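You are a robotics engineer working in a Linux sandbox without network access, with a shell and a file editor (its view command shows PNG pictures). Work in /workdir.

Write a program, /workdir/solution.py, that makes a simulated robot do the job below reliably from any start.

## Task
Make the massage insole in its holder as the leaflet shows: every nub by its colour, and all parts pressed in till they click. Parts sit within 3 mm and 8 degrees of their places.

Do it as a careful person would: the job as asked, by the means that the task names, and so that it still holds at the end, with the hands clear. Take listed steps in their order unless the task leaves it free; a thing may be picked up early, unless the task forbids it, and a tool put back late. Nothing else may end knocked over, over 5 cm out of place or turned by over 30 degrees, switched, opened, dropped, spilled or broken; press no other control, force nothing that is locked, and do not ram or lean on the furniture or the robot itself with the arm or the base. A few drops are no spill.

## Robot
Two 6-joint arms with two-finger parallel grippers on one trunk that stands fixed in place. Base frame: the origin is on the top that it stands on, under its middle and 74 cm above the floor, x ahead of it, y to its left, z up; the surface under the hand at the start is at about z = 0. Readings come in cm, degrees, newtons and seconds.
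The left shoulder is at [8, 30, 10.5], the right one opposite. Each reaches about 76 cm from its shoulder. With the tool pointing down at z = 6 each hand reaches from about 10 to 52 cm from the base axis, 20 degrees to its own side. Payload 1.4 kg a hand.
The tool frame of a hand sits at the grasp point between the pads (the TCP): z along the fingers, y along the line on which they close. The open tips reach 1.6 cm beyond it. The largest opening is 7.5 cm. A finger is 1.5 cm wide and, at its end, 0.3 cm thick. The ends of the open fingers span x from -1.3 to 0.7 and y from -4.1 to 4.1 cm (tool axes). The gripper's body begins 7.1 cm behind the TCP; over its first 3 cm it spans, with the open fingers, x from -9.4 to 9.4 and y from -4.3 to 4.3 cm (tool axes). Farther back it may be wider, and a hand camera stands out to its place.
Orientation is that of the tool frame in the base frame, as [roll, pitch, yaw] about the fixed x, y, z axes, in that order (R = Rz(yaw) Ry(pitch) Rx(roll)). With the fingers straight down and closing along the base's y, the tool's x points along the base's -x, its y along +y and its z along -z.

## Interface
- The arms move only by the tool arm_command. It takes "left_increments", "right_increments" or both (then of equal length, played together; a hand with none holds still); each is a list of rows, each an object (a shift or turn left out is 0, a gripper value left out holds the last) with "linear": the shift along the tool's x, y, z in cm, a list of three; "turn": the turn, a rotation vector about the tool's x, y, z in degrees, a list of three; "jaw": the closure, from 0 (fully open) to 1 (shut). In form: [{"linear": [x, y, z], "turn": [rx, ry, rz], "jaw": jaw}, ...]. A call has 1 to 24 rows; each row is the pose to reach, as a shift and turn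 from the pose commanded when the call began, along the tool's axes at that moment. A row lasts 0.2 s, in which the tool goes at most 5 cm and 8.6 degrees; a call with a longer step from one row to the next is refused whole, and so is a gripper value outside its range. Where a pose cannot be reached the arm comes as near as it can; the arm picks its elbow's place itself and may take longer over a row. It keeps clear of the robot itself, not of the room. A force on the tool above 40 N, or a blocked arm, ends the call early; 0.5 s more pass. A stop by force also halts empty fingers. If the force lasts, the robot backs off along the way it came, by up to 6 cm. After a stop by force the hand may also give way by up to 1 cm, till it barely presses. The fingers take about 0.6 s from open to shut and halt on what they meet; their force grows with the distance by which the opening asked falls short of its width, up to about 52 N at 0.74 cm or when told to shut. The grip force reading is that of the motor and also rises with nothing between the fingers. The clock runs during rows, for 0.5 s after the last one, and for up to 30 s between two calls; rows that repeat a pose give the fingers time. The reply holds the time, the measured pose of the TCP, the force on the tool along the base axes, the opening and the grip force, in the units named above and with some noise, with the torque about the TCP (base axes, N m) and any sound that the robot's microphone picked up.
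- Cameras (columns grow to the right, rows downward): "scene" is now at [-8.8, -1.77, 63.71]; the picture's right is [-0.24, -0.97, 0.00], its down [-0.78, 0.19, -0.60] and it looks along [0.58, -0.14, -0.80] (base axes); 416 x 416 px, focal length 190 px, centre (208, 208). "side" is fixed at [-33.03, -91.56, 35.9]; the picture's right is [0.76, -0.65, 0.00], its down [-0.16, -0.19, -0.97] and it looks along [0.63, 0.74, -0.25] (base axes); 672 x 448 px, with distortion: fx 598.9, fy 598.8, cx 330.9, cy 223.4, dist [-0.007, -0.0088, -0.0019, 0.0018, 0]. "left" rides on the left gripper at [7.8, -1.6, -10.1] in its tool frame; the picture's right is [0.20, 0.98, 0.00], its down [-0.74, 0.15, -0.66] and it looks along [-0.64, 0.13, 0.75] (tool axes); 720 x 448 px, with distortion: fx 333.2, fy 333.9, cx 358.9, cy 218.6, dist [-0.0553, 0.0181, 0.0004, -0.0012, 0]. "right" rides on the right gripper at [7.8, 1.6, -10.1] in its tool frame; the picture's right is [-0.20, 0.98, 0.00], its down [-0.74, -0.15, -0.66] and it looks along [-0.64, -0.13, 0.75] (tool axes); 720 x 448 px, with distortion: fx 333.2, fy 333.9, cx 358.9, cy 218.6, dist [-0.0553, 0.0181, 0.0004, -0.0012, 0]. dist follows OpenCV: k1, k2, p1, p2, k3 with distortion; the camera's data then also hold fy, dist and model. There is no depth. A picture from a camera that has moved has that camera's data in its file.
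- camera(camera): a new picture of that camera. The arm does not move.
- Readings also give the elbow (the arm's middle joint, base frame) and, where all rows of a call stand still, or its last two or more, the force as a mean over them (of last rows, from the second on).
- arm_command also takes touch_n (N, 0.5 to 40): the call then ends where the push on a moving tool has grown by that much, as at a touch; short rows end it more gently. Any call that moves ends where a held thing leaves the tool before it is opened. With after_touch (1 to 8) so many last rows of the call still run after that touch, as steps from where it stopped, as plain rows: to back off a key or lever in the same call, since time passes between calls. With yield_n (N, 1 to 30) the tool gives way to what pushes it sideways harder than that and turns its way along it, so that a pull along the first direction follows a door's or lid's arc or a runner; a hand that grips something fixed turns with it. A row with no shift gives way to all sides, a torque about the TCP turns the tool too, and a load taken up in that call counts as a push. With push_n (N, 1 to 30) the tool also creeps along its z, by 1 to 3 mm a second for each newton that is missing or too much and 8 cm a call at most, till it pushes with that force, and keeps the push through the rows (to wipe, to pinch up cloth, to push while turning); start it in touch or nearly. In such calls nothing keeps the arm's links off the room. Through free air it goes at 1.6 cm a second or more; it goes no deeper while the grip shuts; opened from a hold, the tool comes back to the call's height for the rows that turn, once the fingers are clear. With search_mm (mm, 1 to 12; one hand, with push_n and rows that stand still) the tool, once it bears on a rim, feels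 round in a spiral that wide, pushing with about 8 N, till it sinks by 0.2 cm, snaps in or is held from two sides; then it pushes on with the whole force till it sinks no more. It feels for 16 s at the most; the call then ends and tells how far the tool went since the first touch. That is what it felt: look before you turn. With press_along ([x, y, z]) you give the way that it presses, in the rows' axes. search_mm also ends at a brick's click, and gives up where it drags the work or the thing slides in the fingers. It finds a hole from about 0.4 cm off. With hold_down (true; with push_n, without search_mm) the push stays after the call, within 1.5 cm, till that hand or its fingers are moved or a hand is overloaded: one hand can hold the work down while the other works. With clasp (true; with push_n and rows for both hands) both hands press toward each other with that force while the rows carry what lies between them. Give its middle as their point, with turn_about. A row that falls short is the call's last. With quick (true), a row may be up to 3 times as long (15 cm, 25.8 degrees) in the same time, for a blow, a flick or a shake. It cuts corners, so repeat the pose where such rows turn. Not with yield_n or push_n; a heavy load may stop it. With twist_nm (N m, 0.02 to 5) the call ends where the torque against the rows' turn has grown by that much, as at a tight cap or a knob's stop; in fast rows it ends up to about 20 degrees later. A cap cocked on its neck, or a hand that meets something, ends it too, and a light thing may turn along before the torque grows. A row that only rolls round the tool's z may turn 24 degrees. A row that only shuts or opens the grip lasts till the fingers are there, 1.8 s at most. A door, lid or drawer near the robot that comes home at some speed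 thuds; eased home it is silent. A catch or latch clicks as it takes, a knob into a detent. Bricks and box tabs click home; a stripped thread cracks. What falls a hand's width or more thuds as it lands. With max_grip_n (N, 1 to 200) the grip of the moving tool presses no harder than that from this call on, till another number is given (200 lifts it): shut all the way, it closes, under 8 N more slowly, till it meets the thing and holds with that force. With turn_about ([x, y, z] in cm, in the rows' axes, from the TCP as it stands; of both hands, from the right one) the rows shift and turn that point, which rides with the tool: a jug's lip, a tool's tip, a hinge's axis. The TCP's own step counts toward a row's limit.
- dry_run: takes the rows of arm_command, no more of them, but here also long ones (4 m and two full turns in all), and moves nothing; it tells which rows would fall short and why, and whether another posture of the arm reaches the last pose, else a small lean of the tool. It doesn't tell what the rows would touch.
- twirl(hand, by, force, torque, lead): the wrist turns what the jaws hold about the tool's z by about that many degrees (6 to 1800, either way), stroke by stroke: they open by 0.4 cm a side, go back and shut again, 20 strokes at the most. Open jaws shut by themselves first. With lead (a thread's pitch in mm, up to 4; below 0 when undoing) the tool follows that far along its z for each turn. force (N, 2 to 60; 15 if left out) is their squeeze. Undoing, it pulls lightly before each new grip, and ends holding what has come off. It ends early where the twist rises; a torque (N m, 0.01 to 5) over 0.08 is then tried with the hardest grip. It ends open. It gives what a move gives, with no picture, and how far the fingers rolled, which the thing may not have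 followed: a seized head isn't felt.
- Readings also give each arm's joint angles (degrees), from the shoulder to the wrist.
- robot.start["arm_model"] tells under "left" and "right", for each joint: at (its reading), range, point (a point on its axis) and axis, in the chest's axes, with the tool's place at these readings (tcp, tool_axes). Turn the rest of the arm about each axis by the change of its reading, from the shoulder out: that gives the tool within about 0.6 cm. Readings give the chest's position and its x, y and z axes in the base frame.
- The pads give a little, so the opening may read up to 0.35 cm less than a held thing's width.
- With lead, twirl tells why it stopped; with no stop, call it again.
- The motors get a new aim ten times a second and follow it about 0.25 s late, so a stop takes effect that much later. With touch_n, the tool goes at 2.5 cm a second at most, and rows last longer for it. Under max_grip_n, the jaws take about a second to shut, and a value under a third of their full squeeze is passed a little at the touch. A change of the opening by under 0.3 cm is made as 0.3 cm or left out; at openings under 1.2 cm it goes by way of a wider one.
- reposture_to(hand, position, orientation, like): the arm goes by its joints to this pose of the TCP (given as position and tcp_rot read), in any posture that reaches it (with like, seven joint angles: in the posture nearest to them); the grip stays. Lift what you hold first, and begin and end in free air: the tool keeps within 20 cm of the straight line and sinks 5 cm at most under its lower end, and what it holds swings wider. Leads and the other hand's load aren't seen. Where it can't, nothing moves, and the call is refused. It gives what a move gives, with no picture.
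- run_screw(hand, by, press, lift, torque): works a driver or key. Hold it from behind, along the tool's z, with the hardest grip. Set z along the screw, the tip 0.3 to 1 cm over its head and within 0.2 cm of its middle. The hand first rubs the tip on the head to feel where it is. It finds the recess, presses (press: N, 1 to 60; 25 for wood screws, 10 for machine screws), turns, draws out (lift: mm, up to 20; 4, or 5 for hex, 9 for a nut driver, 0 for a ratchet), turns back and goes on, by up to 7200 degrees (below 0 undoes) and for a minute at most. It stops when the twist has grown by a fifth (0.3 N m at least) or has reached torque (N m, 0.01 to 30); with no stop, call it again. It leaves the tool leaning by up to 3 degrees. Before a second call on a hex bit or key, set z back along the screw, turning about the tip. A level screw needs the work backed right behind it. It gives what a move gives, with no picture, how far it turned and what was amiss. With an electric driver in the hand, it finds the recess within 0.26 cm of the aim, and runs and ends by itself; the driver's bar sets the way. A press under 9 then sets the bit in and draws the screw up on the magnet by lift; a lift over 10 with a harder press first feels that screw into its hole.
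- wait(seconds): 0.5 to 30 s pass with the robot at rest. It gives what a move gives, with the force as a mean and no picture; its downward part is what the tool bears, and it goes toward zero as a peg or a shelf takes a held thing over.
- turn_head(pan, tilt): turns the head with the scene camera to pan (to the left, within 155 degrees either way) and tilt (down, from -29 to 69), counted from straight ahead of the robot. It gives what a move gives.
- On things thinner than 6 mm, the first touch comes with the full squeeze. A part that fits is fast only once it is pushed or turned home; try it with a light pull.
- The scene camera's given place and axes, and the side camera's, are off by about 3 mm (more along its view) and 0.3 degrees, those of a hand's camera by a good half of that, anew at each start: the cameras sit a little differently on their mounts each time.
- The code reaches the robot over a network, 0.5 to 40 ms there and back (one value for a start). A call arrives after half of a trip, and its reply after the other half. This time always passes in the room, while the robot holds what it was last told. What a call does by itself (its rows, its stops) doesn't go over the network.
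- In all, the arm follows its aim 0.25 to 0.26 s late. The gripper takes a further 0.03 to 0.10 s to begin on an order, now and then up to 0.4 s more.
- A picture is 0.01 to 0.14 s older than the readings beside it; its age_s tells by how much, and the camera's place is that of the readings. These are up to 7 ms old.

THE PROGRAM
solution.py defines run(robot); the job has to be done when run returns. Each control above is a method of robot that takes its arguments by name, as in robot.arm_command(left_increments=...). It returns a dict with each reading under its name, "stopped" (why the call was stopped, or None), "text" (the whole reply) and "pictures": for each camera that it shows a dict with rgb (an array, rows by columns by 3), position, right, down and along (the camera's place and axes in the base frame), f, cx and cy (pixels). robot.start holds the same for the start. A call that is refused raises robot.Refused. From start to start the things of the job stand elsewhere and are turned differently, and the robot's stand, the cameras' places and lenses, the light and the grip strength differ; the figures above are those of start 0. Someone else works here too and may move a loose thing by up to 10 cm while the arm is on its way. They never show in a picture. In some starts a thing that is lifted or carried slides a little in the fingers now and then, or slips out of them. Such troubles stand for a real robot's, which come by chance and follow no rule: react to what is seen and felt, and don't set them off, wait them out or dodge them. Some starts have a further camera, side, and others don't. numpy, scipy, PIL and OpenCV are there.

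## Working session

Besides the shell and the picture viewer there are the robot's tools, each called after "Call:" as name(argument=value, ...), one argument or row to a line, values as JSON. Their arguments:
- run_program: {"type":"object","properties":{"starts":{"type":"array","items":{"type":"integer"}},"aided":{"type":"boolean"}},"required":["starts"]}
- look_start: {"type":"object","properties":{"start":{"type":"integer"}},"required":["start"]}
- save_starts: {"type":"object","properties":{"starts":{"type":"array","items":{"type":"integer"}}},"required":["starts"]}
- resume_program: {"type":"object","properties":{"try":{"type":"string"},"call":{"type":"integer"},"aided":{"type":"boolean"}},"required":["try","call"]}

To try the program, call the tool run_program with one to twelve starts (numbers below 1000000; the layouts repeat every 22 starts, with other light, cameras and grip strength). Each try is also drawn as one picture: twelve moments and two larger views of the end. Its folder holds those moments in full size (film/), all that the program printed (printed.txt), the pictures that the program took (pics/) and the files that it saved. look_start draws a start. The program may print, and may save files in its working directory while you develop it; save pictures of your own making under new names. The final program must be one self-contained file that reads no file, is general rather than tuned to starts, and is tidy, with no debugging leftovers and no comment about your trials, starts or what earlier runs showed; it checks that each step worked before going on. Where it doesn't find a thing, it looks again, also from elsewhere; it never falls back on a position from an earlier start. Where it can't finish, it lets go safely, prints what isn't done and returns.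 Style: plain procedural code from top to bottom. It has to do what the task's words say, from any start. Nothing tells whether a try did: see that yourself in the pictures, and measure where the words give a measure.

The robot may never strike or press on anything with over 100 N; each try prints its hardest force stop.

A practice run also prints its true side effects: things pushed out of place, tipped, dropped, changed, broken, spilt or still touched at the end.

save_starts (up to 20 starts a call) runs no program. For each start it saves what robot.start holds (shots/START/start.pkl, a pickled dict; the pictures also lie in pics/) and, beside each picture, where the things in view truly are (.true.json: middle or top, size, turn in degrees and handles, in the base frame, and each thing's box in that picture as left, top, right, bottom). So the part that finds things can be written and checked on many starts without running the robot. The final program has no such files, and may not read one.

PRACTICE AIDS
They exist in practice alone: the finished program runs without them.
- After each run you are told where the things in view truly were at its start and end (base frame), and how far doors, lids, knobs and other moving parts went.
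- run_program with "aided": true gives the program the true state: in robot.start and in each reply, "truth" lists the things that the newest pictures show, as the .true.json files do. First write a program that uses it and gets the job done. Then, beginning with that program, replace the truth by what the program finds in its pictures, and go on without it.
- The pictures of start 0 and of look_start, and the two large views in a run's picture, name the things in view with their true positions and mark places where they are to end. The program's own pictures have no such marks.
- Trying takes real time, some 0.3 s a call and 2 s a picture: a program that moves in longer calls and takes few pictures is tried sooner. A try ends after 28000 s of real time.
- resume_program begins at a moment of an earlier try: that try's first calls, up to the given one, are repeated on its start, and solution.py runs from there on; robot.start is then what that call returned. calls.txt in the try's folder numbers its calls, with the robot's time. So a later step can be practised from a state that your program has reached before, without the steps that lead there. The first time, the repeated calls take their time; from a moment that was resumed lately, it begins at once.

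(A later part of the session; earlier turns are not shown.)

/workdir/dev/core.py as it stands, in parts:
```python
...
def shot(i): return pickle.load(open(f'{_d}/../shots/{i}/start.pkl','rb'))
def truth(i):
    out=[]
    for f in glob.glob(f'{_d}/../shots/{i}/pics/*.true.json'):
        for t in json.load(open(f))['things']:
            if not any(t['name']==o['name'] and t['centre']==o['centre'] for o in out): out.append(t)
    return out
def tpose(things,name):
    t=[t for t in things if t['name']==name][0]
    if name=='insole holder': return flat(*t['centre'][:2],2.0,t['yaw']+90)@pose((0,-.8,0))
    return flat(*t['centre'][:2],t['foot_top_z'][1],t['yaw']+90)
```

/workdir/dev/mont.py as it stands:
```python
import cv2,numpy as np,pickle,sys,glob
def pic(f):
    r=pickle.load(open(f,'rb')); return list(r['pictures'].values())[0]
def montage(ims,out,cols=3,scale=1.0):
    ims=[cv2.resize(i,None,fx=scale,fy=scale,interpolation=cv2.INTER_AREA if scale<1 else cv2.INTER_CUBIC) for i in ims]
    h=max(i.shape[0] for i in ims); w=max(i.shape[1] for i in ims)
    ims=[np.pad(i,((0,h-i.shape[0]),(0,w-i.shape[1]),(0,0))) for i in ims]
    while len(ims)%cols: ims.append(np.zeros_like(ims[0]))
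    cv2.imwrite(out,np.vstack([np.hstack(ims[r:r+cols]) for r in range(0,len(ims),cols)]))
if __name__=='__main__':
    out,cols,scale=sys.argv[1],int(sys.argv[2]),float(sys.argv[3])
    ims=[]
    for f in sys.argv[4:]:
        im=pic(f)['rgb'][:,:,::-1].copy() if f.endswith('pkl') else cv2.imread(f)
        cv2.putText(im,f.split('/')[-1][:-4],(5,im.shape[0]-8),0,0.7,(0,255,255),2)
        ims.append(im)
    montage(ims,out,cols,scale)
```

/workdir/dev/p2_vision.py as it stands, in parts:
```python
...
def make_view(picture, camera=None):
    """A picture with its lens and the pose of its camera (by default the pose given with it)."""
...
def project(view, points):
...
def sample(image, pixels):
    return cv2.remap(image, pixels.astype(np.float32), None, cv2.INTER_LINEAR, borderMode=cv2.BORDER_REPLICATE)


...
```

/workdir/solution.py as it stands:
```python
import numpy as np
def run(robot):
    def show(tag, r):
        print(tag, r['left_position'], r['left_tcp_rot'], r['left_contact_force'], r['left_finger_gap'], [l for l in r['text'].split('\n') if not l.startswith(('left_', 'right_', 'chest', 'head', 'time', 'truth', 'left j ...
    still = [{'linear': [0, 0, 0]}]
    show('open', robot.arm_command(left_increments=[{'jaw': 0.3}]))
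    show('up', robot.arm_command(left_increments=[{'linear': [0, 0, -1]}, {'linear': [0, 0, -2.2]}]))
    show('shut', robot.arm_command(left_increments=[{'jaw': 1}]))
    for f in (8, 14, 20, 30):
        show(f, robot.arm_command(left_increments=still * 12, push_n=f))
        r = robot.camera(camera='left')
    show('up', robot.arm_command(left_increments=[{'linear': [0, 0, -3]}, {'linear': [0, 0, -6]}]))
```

```bash
cd /workdir/dev; cat p5_steps.py; cat show.py core.py
```

```text
# ---------------------------------------------------------------- gripping

def grip_pose(seat, yaw, tilt):
    """The tool's pose with the fingertips round a seat and just clear of it."""
    return hand_pose(apply(flat(*seat, yaw), (0.01 * tilt - 0.52, 0, 0.18)), yaw, tilt, FINGER_CORNER)


def comfort(arm, tool):
    """How well a pose suits an arm: off the ends of its joints, elbow bent, camera clear of its base."""
    joints = inverse(arm.side, tool) - arm.offsets
    camera = np.hypot(*(apply(tool, arm.mount[:3, 3])[:2] - (6, 30 * arm.side)))
    return (min(margin(arm, tool), 5) + 0.15 * min(inverse(arm.side, raised(tool, 2))[2], 45) + min(camera - 13, 0)
            - 0.01 * abs(joints[5]))


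def room(work, tool, width):
    """The least distance from the fingers to the parts in the footbed, for a tool pose in the footbed's frame."""
    fingers = apply(tool, [(x, side * (width / 2 + 0.45), 0.7) for x in np.linspace(-1.3, 0.7, 6) for side in (1, -1)])
    return min([1.0] + [(np.linalg.norm((fingers - part.seat[:3, 3])[:, :2] / part.half_size, axis=1).min() - 1)
                        * part.half_size[1] for part in work.parts if part.state == 'in'])


def plan(work, part, source, target):
    """Choose the arm and the grips, in the part's frame, for taking a part at one pose and seating it at another."""
    best = None
    for arm in work.arms:
        for tilt in range(0, 37, 3):
            grips = [grip_pose(part.grip_at, turn, tilt) for turn in part.turns]
            taking = np.array([comfort(arm, source @ grip) for grip in grips])
            seating = np.array([comfort(arm, target @ grip) + 15 * min(room(work, part.seat @ grip, width) - 0.5, 0)
                                for grip, width in zip(grips, part.widths)])
            if part.keyed:
                taking = seating = np.minimum(taking, seating)
            score = min(taking.max(), seating.max()) + 0.1 * (taking.max() + seating.max()) - 0.08 * tilt
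            if best is None or score > best.score:
                best = SimpleNamespace(score=score, arm=arm, taking=grips[taking.argmax()],
                                       seating=grips[seating.argmax()], width=part.widths[taking.argmax()], tilt=tilt)
    say('plan', part.name, best.arm.name, 'score %.1f' % best.score, 'tilt', best.tilt, 'turns %.0f %.0f' % (yaw_of(best.taking @ pose(turn=(0, 180, 0))), yaw_of(best.seating @ pose(turn=(0, 180, 0)))))  #DBG
    if min(margin(best.arm, source @ best.taking), margin(best.arm, target @ best.seating)) < -3:
        raise Trouble(f'no arm reaches both the {part.name} and its place')
    return best


def holds(arm, width):
    return 0.6 * width < arm.gap < width + 0.25


def take(work, part):
    """Pick a part up. Gives the plan for it, with its pose in the tool's frame as held."""
    source, base = part.source, work.holder if part.source is work.bed else work.bed
    for _ in range(8):
        spot = part.spot(work, part)
        grip = plan(work, part, source.rough @ spot, base.rough @ part.seat)
        arm = grip.arm
        unseen = [thing for thing in (base, source) if arm.name not in thing.seen]
        if unseen:
            for thing in unseen:
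                locate(work, arm, thing)
            continue
        bring(work, arm, raised(where(arm, source) @ spot @ grip.taking, 2.3), jaw_for(grip.width + part.slack))
        if not sight(work, arm, source, look(arm)):
            source.seen = {}
            continue
        goal = where(arm, source) @ spot @ grip.taking
        miss = difference(raised(goal, 2.3), hand(arm))
        if np.linalg.norm(miss[:3]) > 0.9 or np.linalg.norm(miss[3:]) > 6:
            continue
        if not lower(arm, goal, FINGER_CORNER, (0.25, 0.4, 0.16)):
            continue
        view = look(arm)
        if not sight(work, arm, source, view):
            drive(arm, raised(goal, 2.3))
            continue
        grip.held = np.linalg.inv(hand(arm)) @ where(arm, source) @ spot
        say('held', grip.held[:3, 3], 'wanted', np.linalg.inv(grip.taking)[:3, 3])  #DBG
        send(arm, [arm.aim] * 4, 1.0, max_grip_n=part.squeeze)
        if holds(arm, grip.width):
            drive(arm, raised(hand(arm), 3.5), pace=1.2)
        if holds(arm, grip.width):
            part.state = 'held'
            grip.held[:3, 3] -= (0, apply(grip.held, part.grip_at)[1], 0)
            grip.grasped = grip.held
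            return grip
        set_jaw(arm, grip.width + part.slack)
        drive(arm, raised(hand(arm), 2.3))
    raise Trouble(f'the {part.name} could not be picked up')


def look_in_hand(work, grip, part):
    """Take a picture, measure the held part in it and mask it out."""
    arm = grip.arm
    view = look(arm)
    local = copy(view)
    local.camera = arm.mount
    if part.source is work.bed:
        squash = np.array([1, min(arm.gap / grip.width, 1), 1])
        found = fit(local, lambda eye: [rows * np.tile(squash, 2) for rows in footbed_contour()], grip.held,
                    [0.4, 0.2, 0.4, 2, 4, 2], 'bright', (20, 12, 8, 5, 3, 2, 2))
        body = footbed_outline(60)[:, :3] * (squash + 0.03)
    else:
        spread = [0.05, 0.03, 0.05, 0.3, 0.3, 0.3] if part.source is work.board else [0.2, 0.1, 0.2, 2, 3, 3]
        found = fit(local, lambda eye: [silhouette(part.body, eye, 60)], grip.grasped, spread, 'any', (8, 5, 3, 2, 2))
        body = part.body
    if found.share > 0.6:
        grip.held = found.pose
    if part.source is work.bed:
        cv2.fillPoly(view.clear, [project(local, apply(grip.held, body)).astype(np.int32)], 0)
    else:
        hide(local, apply(grip.held, body), 7)
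    return view


# ---------------------------------------------------------------- the steps

def lay_footbed(work, part):
    holder, bed = work.holder, work.bed
    grip = take(work, part)
    arm = grip.arm

    def goal():
        return where(arm, holder) @ part.seat @ np.linalg.inv(grip.held)

    aside = 8 * np.sign(hand(arm)[1, 3] - goal()[1, 3])
    bring(work, arm, pose((0, aside, 3.5)) @ goal(), height=7.5)
    sight(work, arm, holder, look_in_hand(work, grip, part))
    bring(work, arm, raised(goal(), 1.8), height=7.5)
    for _ in range(4):
        sight(work, arm, holder, look_in_hand(work, grip, part))
        miss = difference(goal() @ grip.held, hand(arm) @ grip.held)
        say('bed miss', miss)  #DBG
        if np.hypot(*miss[:2]) < 0.15 and abs(miss[5]) < 0.6:
            break
        step = np.zeros(6)
        slopes = jacobian(arm.side, arm.joints + arm.offsets, grip.held[:3, 3])
        step[3:] = np.linalg.solve(slopes[np.ix_([0, 1, 5], [3, 4, 5])], miss[[0, 1, 5]])
        steer(arm, step)
    drive(arm, raised(goal(), -0.2), pace=0.5)
    set_jaw(arm, 7.5)
    drive(arm, raised(hand(arm), 4), pace=1.5)
    bed.z, bed.rough, bed.seen = HOLDER_TOP + FOOTBED_THICKNESS, holder.rough @ part.seat, {}
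    part.state = 'laid'


def insert(work, grip, part):
    """Set a held part's stem into its hole and press it home. Tells whether it clicked."""
    arm, bed = grip.arm, work.bed
    arm.clicked = False

    def goal():
        seat = where(arm, bed) @ part.seat
        if part.keyed:
            return seat @ np.linalg.inv(grip.held)
        return pose(seat[:3, 3] - apply(seat @ grip.seating, grip.held[:3, 3])) @ seat @ grip.seating

    def above(height):
        joints = inverse(arm.side, goal())
        return forward(arm.side, joints + np.eye(6)[1] * height / jacobian(arm.side, joints)[2, 1])

    for attempt in range(4):
        bring(work, arm, above(2.3))
        for count in range(7):
            if not sight(work, arm, bed, look_in_hand(work, grip, part)):
                locate(work, arm, bed)
                break
            tip = apply(grip.held, (0, 0, -STEM))
            miss = np.r_[apply(where(arm, bed) @ part.seat, (0, 0, -0.15)) - apply(hand(arm), tip),
                         difference(goal(), hand(arm))[5] * part.keyed]
            slopes = jacobian(arm.side, arm.joints + arm.offsets, tip)[[0, 1, 2, 5]]
            step = np.zeros(6)
            step[[1, 3, 4, 5]] = np.linalg.solve(slopes[:, [1, 3, 4, 5]], miss)
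            off = np.linalg.norm(slopes[:2, 3:] @ step[3:])
            say('miss', miss, 'off %.2f' % off, 'step', step, 'held', grip.held[:3, 3])  #DBG
            if off > 1.2:
                break
            if count and off < 0.06 + 0.02 * count and abs(miss[3]) < 2:
                depth = step[1] - (STEM + 0.15) / slopes[2, 1]
                send(arm, list(np.linspace(arm.aim, arm.aim + np.eye(6)[1] * depth, 7)[1:]))
                sight(work, arm, bed, look_in_hand(work, grip, part))
                sunk = apply(np.linalg.inv(where(arm, bed) @ part.seat) @ hand(arm), grip.held[:3, 3])
                say('sunk', sunk)  #DBG
                for force in (18, 26, 32):
                    if not arm.clicked and sunk[2] < 0.45:
                        press(arm, grip.held[:3, 3], force)
                        say('pressed', force, arm.clicked, apply(np.linalg.inv(where(arm, bed) @ part.seat) @ hand(arm), grip.held[:3, 3]))  #DBG
                if arm.clicked:
                    return True
                break
            step[1] = step[1] + 0.65 / slopes[2, 1] if abs(miss[2] + 0.65) > 0.25 else 0
            steer(arm, step)
    return False


def install(work, part):
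    say('INSTALL', part.name)  #DBG
    grip = take(work, part)
    arm = grip.arm
    if part.source is work.board:
        del work.nubs[part.socket]
    if not insert(work, grip, part):
        raise Trouble(f'the {part.name} did not click')
    set_jaw(arm, arm.gap + 0.7)
    drive(arm, raised(hand(arm), 3), pace=1.0)
    part.state = 'in'


def nub_spot(work, part):
    """The socket of the next nub of a part's colour, in the board's frame."""
    part.socket = next((socket for socket, colour in work.nubs.items() if colour == part.colour), None)
    if part.socket is None:
        raise Trouble(f'there is no {part.name} left')
    return pose((*part.socket, 0))


def make_part(name, source, seat, body, turns, widths, **more):
    part = SimpleNamespace(name=name, source=source, seat=pose(seat), body=body, half_size=body[:, :2].max(0),
                           turns=turns, widths=np.broadcast_to(widths, len(turns)), state='waiting', keyed=True,
                           grip_at=(0, 0, 0), slack=2.0, squeeze=35, spot=lambda work, part: np.eye(4))
    vars(part).update(more)
    return part


def make_work(robot):
    work = SimpleNamespace(robot=robot, arms=[make_arm(robot, name) for name in SIDES], nubs=dict.fromkeys(SOCKETS))
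    work.holder = make_thing('holder', HOLDER_TOP, lambda eye: [footbed_outline(168) * (0.99, 0.985, 1, 1, 1, 1)],
                             'line', lambda view, *area: find_outline(view, 'line', *area), 30)
    work.bed = make_thing('footbed', RAIL_TOP + FOOTBED_THICKNESS, lambda eye: footbed_contour(), 'bright',
                          lambda view, *area: find_outline(view, 'bright', *area), 50)
    work.board = make_thing('nub board', SOCKET_TOP, lambda eye: board_contour(eye, work.nubs), 'any', find_board, 40, 2)
    heel, arch = turned(HEEL), turned(ARCH, ARCH_STRETCH)
    work.pads = [make_pad('heel cushion', 'green', heel), make_pad('arch support', 'orange', arch)]
    around = np.arange(-135, 136, 15)
    nubs = [make_part(colour + ' nub', work.board, (*hole, 0), turned(NUB), around, 1.2, keyed=False, colour=colour,
                      slack=1.4, spot=nub_spot)
            for hole, colour in zip(NUB_HOLES, 4 * ['black'] + 3 * ['blue'] + 3 * ['yellow'])]
    work.parts = [make_part('footbed', work.bed, (0, 0, FOOTBED_THICKNESS), footbed_outline(60), [WAIST_YAW], 6.3,
                            grip_at=(*WAIST, -FOOTBED_THICKNESS), squeeze=20),
                  nubs[0],
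                  make_part('heel cushion', work.pads[0], (*HEEL_HOLE, 0), heel, around, 4.0),
                  make_part('arch support', work.pads[1], (*ARCH_SLOT, 0), arch, [-90, 0, 90], [4.8, 2.6, 4.8])] + nubs[1:]
    return work


def run(robot):
    work = make_work(robot)
    for arm in work.arms:
        synchronise(arm)
        calibrate_camera(arm)
    survey(work, [work.holder, work.bed, work.board])
    for pad in work.pads:
        pad.rough = work.bed.rough
    survey(work, work.pads)
    lay_footbed(work, work.parts[0])
    arm = min(work.arms, key=lambda arm: abs(work.board.rough[1, 3] - 30 * arm.side))
    locate(work, arm, work.board)
    view = look(arm)
    work.nubs = {socket: colour_of(view, where(arm, work.board) @ pose((*socket, 0))) for socket in SOCKETS}
    say(work.nubs)  #DBG
    for part in work.parts[1:]:
        install(work, part)
    for arm in work.arms:
        travel(arm, arm.home, height=11)
import sys,os
from core import *
from mont import montage
def load(run,i):
    d=pickle.load(open(f'{run}/v{i:03d}.pkl','rb')); rgb=d['rgb'].astype(np.float32)
    v=SimpleNamespace(**d); v.rgb=rgb; v.grey=rgb.mean(2); v.soft=cv2.GaussianBlur(np.log(rgb+10),(0,0),1.0); v.clear=np.unpackbits(d['clear']).reshape(rgb.shape[:2]); return v
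def draw(run,i,zoom=1,crop=None,marks=True):
    v=load(run,i); im=v.rgb.astype(np.uint8)[:,:,::-1].copy()
    g=min(2.0,150/np.percentile(im,90)); im=np.clip(im*max(g,1),0,255).astype(np.uint8)
    x0,y0,x1,y1=crop or (0,0,im.shape[1],im.shape[0])
    im=cv2.resize(im[y0:y1,x0:x1],None,fx=zoom,fy=zoom,interpolation=cv2.INTER_CUBIC)
    f=f'{run}/v{i:03d}.fits'; k=0
    if marks and os.path.exists(f):
        f=open(f,'rb')
        while True:
            try: px=pickle.load(f)
            except EOFError: break
            for p in px: cv2.circle(im,tuple((((p-(x0,y0)+.5)*zoom-.5)*16).astype(int).tolist()),12,[(0,0,255),(0,255,0),(255,0,255),(255,255,0)][k%4],-1,cv2.LINE_AA,4)
            k+=1
    cv2.putText(im,str(i),(5,im.shape[0]-8),0,0.7,(0,255,255),2); return im
if __name__=='__main__':
    # show.py run cols zoom crop|- idx...
    run=sorted(glob.glob(f'/workdir/runs/{sys.argv[1]}*'))[-1]; crop=None if sys.argv[4]=='-' else (240,60,480,260) if sys.argv[4]=='tip' else tuple(map(int,sys.argv[4].split(',')))
    montage([draw(run,int(i.rstrip('n')),float(sys.argv[3]),crop,not i.endswith('n')) for i in sys.argv[5:]],'/workdir/tmp/a.png',int(sys.argv[2]))
import os,glob,pickle,json,time
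_d=os.path.dirname(os.path.abspath(__file__))
for _f in sorted(glob.glob(_d+'/p[0-9]_*.py')): exec(compile(open(_f).read(),_f,'exec'))
np.set_printoptions(linewidth=200,precision=2,suppress=True)
def shot(i): return pickle.load(open(f'{_d}/../shots/{i}/start.pkl','rb'))
def truth(i):
    out=[]
    for f in glob.glob(f'{_d}/../shots/{i}/pics/*.true.json'):
        for t in json.load(open(f))['things']:
            if not any(t['name']==o['name'] and t['centre']==o['centre'] for o in out): out.append(t)
    return out
def tpose(things,name):
    t=[t for t in things if t['name']==name][0]
    if name=='insole holder': return flat(*t['centre'][:2],2.0,t['yaw']+90)@pose((0,-.8,0))
    return flat(*t['centre'][:2],t['foot_top_z'][1],t['yaw']+90)
```

```bash
cd /workdir; ls; ls runs; ls runs/013*; cat runs/013_start3/printed.txt | head -50; ls shots/3/pics; cat shots/3/pics/*scene*.true.json | head -c 5000
```

```text
__pycache__
dev
pics
runs
shots
solution.py
start0
tmp
003_start1
004_start0
004_start3
005_start3
006_start0
006_start3
007_start0
007_start3
008_start0
008_start3
009_start0
009_start3
010_start0
010_start3
011_start0
012_start0
013_start0
013_start3
014_start3
015_start3
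runs/013_start0:
calls.txt
film
film.png
log.txt
pics
printed.txt
solution.py
v001.fits
v001.pkl
v002.fits
v002.pkl
v003.fits
v003.pkl
v004.fits
v004.pkl
v005.fits
v005.pkl
v006.fits
v006.pkl
v007.fits
v007.pkl
v008.fits
v008.pkl
v009.pkl
v010.fits
v010.pkl
v011.fits
v011.pkl
v012.fits
v012.pkl
v013.fits
v013.pkl
v014.fits
v014.pkl
v015.fits
v015.pkl
v016.fits
v016.pkl
v017.fits
v017.pkl
v018.fits
v018.pkl
v019.fits
v019.pkl
v020.fits
v020.pkl
v021.fits
v021.pkl
v022.fits
v022.pkl
v023.fits
v023.pkl
v024.fits
v024.pkl
v025.fits
v025.pkl
v026.fits
v026.pkl
v027.fits
v027.pkl
v028.fits
v028.pkl
v029.fits
v029.pkl
v030.fits
v030.pkl
v031.fits
v031.pkl
v032.fits
v032.pkl
v033.fits
v033.pkl
v034.fits
v034.pkl
v035.fits
v035.pkl
v036.fits
v036.pkl
v037.fits
v037.pkl
v038.fits
v038.pkl
v039.fits
v039.pkl
v040.fits
v040.pkl
v041.fits
v041.pkl
v042.fits
v042.pkl

runs/013_start3:
calls.txt
film
film.png
log.txt
pics
printed.txt
solution.py
v001.fits
v001.pkl
v002.fits
v002.pkl
v003.fits
v003.pkl
v004.fits
v004.pkl
v005.fits
v005.pkl
v006.fits
v006.pkl
v007.fits
v007.pkl
v008.pkl
v009.fits
v009.pkl
v010.fits
v010.pkl
v011.fits
v011.pkl
v012.fits
v012.pkl
v013.fits
v013.pkl
v014.fits
v014.pkl
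v015.fits
v015.pkl
v016.fits
v016.pkl
v017.fits
v017.pkl
v018.fits
v018.pkl
v019.fits
v019.pkl
v020.fits
v020.pkl
v021.fits
v021.pkl
v022.fits
v022.pkl
v023.fits
v023.pkl
v024.fits
v024.pkl
v025.fits
v025.pkl
v026.fits
v026.pkl
v027.fits
v027.pkl
v028.fits
v028.pkl
v029.fits
v029.pkl
v030.fits
v030.pkl
v031.fits
v031.pkl
v032.fits
v032.pkl
v033.fits
v033.pkl
v034.fits
v034.pkl
v035.fits
v035.pkl
v036.fits
v036.pkl
v037.fits
v037.pkl
v038.fits
v038.pkl
v039.fits
v039.pkl
v040.fits
v040.pkl
v041.fits
v041.pkl
v042.fits
v042.pkl
Traceback (most recent call last):
  File "solution.py", line 1006, in run
    _run(robot)
    ~~~~^^^^^^^
  File "solution.py", line 964, in run
    install(work, part)
    ~~~~~~~^^^^^^^^^^^^
  File "solution.py", line 905, in install
    raise Trouble(f'the {part.name} did not click')
<run_path>.Trouble: the heel cushion did not click
000_left.json
000_left.png
000_left.true.json
000_right.json
000_right.png
000_right.true.json
000_scene.json
000_scene.png
000_scene.true.json
000_side.json
000_side.png
000_side.true.json
{"time_s": 0.0, "things": [{"name": "insole holder", "centre": [30.6, 5.7, 1.5], "size": [13.0, 28.4, 2.9], "yaw": -91.0, "tilt": 0, "foot_top_z": [0.0, 2.9], "box": [184, 187, 226, 254]}, {"name": "moulded footbed", "centre": [31.9, 25.9, 2.1], "size": [9.2, 25.3, 0.8], "yaw": -92.0, "tilt": 0, "foot_top_z": [1.7, 2.5], "box": [139, 184, 173, 236]}, {"name": "heel cushion", "centre": [25.3, 38.9, 1.9], "size": [4.0, 4.0, 1.6], "yaw": -92.0, "tilt": 0, "foot_top_z": [1.1, 2.8], "box": [119, 214, 126, 223]}, {"name": "arch support", "centre": [37.3, 38.5, 2.1], "size": [2.6, 4.7, 1.9], "yaw": -92.0, "tilt": 0, "foot_top_z": [1.1, 3.0], "box": [128, 190, 135, 200]}, {"name": "black massage nub", "centre": [27.7, -13.5, 2.1], "size":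 [1.2, 1.2, 1.9], "yaw": -91.0, "tilt": 0, "foot_top_z": [1.1, 3.0]}, {"name": "yellow massage nub", "centre": [39.7, -13.7, 2.1], "size": [1.2, 1.2, 1.9], "yaw": -91.0, "tilt": 0, "foot_top_z": [1.1, 3.0]}, {"name": "blue massage nub", "centre": [21.7, -13.4, 2.1], "size": [1.2, 1.2, 1.9], "yaw": -91.0, "tilt": 0, "foot_top_z": [1.1, 3.0]}, {"name": "black massage nub", "centre": [33.5, -19.6, 2.1], "size": [1.2, 1.2, 1.9], "yaw": -91.0, "tilt": 0, "foot_top_z": [1.1, 3.0]}, {"name": "yellow massage nub", "centre": [27.5, -19.5, 2.1], "size": [1.2, 1.2, 1.9], "yaw": -91.0, "tilt": 0, "foot_top_z": [1.1, 3.0]}, {"name": "yellow massage nub", "centre": [21.5, -19.4, 2.1], "size": [1.2, 1.2, 1.9], "yaw": -91.0, "tilt": 0, "foot_top_z": [1.1, 3.0]}, {"name": "blue massage nub", "centre": [33.4, -25.6, 2.1], "size": [1.2, 1.2, 1.9], "yaw": -91.0, "tilt": 0, "foot_top_z": [1.1, 3.0]}, {"name": "blue massage nub", "centre": [27.4, -25.5, 2.1], "size": [1.2, 1.2, 1.9], "yaw": -91.0, "tilt": 0, "foot_top_z": [1.1, 3.0]}, {"name": "black massage nub", "centre": [21.4, -25.4, 2.1], "size": [1.2, 1.2, 1.9], "yaw": -91.0, "tilt": 0, "foot_top_z": [1.1, 3.0]}, {"name": "black massage nub", "centre": [33.7, -13.6, 2.1], "size": [1.2, 1.2, 1.9], "yaw": -91.0, "tilt": 0, "foot_top_z": [1.1, 3.0]}, {"name": "footbed board", "centre": [32.1, 31.7, 0.9], "size": [25.0, 29.0, 1.8], "yaw": -92.0, "tilt": 0, "foot_top_z": [0.0, 1.8], "box": [117, 180, 182, 246]}, {"name": "nub board", "centre": [30.5, -21.1, 0.9], "size": [25.0, 29.0, 1.8], "yaw": -91.0, "tilt": 0, "foot_top_z": [0.0, 1.8], "box": [242, 192, 317, 265]}]}
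```

View /workdir/start0/pics/000_scene.png

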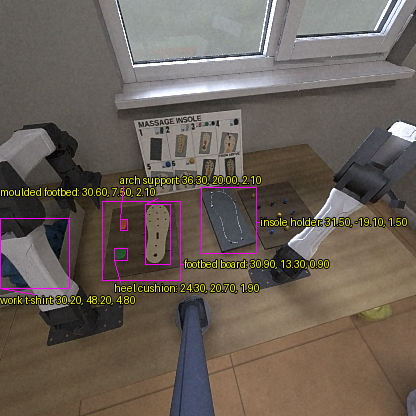

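```bash
cd /workdir/dev; cat mont.py; python3 - <<'E'
from core import *
for i in range(22):
    t=truth(i); s=shot(i)
    print(i,[ (x['name'],x['centre'],x['size'],x['yaw'],x['tilt']) for x in t if 'leaf' in x['name'] or 'sheet' in x['name'] or 'card' in x['name']], list(s['pictures']), sorted(set(x['name'] for x in t)-{'insole holder','moulded footbed','heel cushion','arch support','black massage nub','yellow massage nub','blue massage nub','footbed board','nub board'}))
E
ls /workdir/pics /workdir/tmp | head -80
```

```text
import cv2,numpy as np,pickle,sys,glob
def pic(f):
    r=pickle.load(open(f,'rb')); return list(r['pictures'].values())[0]
def montage(ims,out,cols=3,scale=1.0):
    ims=[cv2.resize(i,None,fx=scale,fy=scale,interpolation=cv2.INTER_AREA if scale<1 else cv2.INTER_CUBIC) for i in ims]
    h=max(i.shape[0] for i in ims); w=max(i.shape[1] for i in ims)
    ims=[np.pad(i,((0,h-i.shape[0]),(0,w-i.shape[1]),(0,0))) for i in ims]
    while len(ims)%cols: ims.append(np.zeros_like(ims[0]))
    cv2.imwrite(out,np.vstack([np.hstack(ims[r:r+cols]) for r in range(0,len(ims),cols)]))
if __name__=='__main__':
    out,cols,scale=sys.argv[1],int(sys.argv[2]),float(sys.argv[3])
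    ims=[]
    for f in sys.argv[4:]:
        im=pic(f)['rgb'][:,:,::-1].copy() if f.endswith('pkl') else cv2.imread(f)
        cv2.putText(im,f.split('/')[-1][:-4],(5,im.shape[0]-8),0,0.7,(0,255,255),2)
        ims.append(im)
    montage(ims,out,cols,scale)
0 [] ['scene', 'right', 'left', 'side'] ['work t-shirt']
1 [] ['scene', 'right', 'left', 'side'] []
2 [] ['scene', 'right', 'left', 'side'] []
3 [] ['scene', 'right', 'left', 'side'] []
4 [] ['scene', 'right', 'left', 'side'] []
5 [] ['scene', 'right', 'left', 'side'] []
6 [] ['scene', 'right', 'left', 'side'] ['work t-shirt']
7 [] ['scene', 'right', 'left', 'side'] ['work t-shirt']
8 [('massage insole leaflet', [59.5, 4.4, 13.3], [42.0, 19.3, 26.5], -90.0, 0)] ['scene', 'right', 'left', 'side'] ['massage insole leaflet']
9 [] ['scene', 'right', 'left', 'side'] []
10 [] ['scene', 'right', 'left', 'side'] ['work t-shirt']
11 [] ['scene', 'right', 'left', 'side'] []
12 [] ['scene', 'right', 'left', 'side'] []
13 [] ['scene', 'right', 'left', 'side'] []
14 [] ['scene', 'right', 'left', 'side'] ['work t-shirt']
15 [] ['scene', 'right', 'left', 'side'] ['work t-shirt']
16 [] ['scene', 'right', 'left', 'side'] []
17 [] ['scene', 'right', 'left', 'side'] ['work t-shirt']
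18 [] ['scene', 'right', 'left', 'side'] []
19 [] ['scene', 'right', 'left', 'side'] ['work t-shirt']
20 [] ['scene', 'right', 'left', 'side'] ['work t-shirt']
21 [] ['scene', 'right', 'left', 'side'] ['work t-shirt']
/workdir/pics:

/workdir/tmp:
a.png
b.png
c.png
holdmean.png
m0.png
m1.png
med_left.npy
med_right.npy
nubviews.pkl
side0.png
```

```bash
cd /workdir/dev; cat > lf.py <<'E'
from core import *
from mont import montage
ims=[]
for i in range(22):
    s=shot(i); t=truth(i); h=tpose(t,'insole holder')
    best=None
    for cam in ('scene','side'):
        v=make_view(s['pictures'][cam])
        if cam!='scene': continue
        # plane: leaning sheet at x~55..66
        c=h[:3,3]
        ys=np.linspace(32,-32,256)+c[1]; ts=np.linspace(32,-4,144)
        Y,T=np.meshgrid(ys,ts)
        P=np.dstack([52+T*0.45,Y,T*0.9])
        im=sample(v.rgb,project(v,P)).astype(np.uint8)[:,:,::-1].copy()
        im=cv2.resize(im,None,fx=1.5,fy=1.5,interpolation=cv2.INTER_CUBIC)
        cv2.putText(im,str(i),(3,20),0,.7,(0,255,255),2)
        ims.append(im)
montage(ims,'/workdir/tmp/a.png',4)
E
python3 lf.py
```

```text
(no output)
```

View /workdir/tmp/a.png

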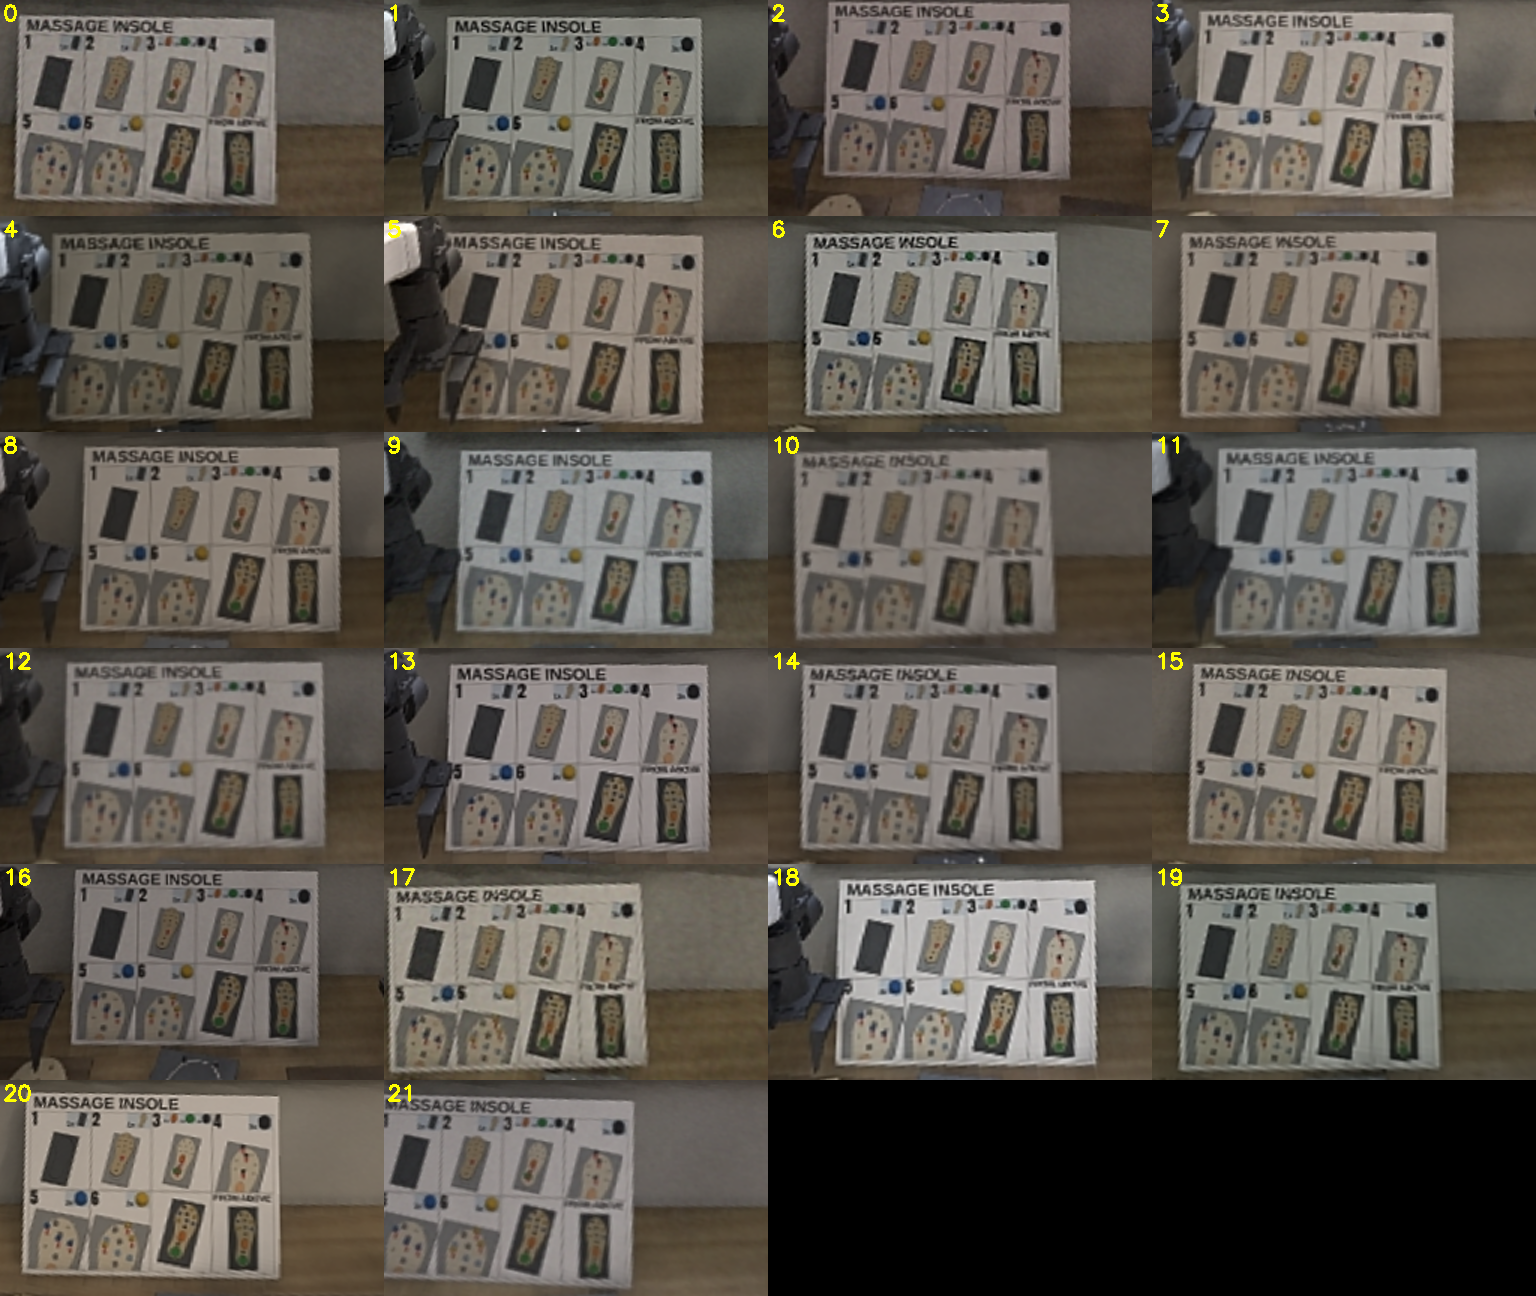

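```bash
cd /workdir; grep -l "search_mm" runs/*/solution.py dev/*.py dev/old/*; grep -h "search_mm\|push_n" runs/*/log.txt | cut -c1-520 | head -30
```

```text
runs/009_start0/solution.py
runs/009_start3/solution.py
runs/010_start0/solution.py
runs/010_start3/solution.py
dev/ex5.py
  send t=76.4 right 2 None {'push_n': 15, 'search_mm': 5, 'press_along': [0.003983049953824386, -0.0022437573948599697, 0.9999895503783117]} at [ 25.11 -19.56   4.53] slack [-0.28  0.45  0.62 -0.48 -0.45 -0.38] F [-1.2, 2.1, 8.2] gap 1.12 22.4  the right tool went since the first touch: [-0.06, -0.34, -0.56]
  send t=111.8 right 2 None {'push_n': 15, 'search_mm': 5, 'press_along': [-0.001349688176575555, 0.00842858897891812, 0.9999635679511781]} at [ 33.35 -19.72   4.41] slack [-0.28 -0.45  0.62 -0.48 -0.45 -0.38] F [2.9, 1.9, 10.5] gap 1.1 52.1  the right tool went since the first touch: [-0.04, -0.08, -0.01]
  send t=139.1 right 8 None {'push_n': 20} at [ 38.91 -18.94   4.21] slack [-0.   -0.45  0.62 -0.48 -0.12 -0.01] F [1.1, 1.8, 17.5] gap 1.12 23.7  heard: snap
  send t=175.5 right 8 None {'push_n': 20} at [ 43.07 -20.48   4.32] slack [ 0.04 -0.44  0.62 -0.48  0.02  0.04] F [2.9, -5.3, 19.7] gap 1.1 51.9  
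  send t=75.0 right 2 None {'push_n': 15, 'search_mm': 5, 'press_along': [0.03988313196186468, -0.014460153214285284, 0.9990997146200833]} at [26.29  5.89  5.15] slack [ 0.05 -0.45  0.62 -0.48  0.25  0.04] F [1.1, 0.9, 10.6] gap 1.12 23.5  the right tool went since the first touch: [0.02, -0.12, -0.04]
  send t=107.1 right 2 None {'push_n': 15, 'search_mm': 5, 'press_along': [0.10028312035607322, -0.0004029806899443174, 0.9949588601435804]} at [34.15  4.48  4.52] slack [ 0.07 -0.45  0.62 -0.48  0.09 -0.04] F [0.1, 1.4, 1.0] gap 1.08 60.0 stopped in row 2 (right hand): it sank and bears again, or is held from two sides; the commanded pose is now the measured one the right tool went since the first touch: [0.1, 0.17, -0.65] | heard: snap | stopped in row 2 (right hand): it sank and bears again, or is held from two 
  send t=133.8 right 8 None {'push_n': 20} at [40.22  4.66  4.31] slack [ 0.01 -0.45  0.62 -0.48  0.07  0.21] F [1.1, 1.6, 13.5] gap 1.12 23.1  heard: snap
  send t=167.9 right 8 None {'push_n': 20} at [43.66  7.33  4.31] slack [-0.01  0.04  0.2  -0.25 -0.1  -0.01] F [-6.9, -6.0, 16.5] gap 0.0 43.5  
```

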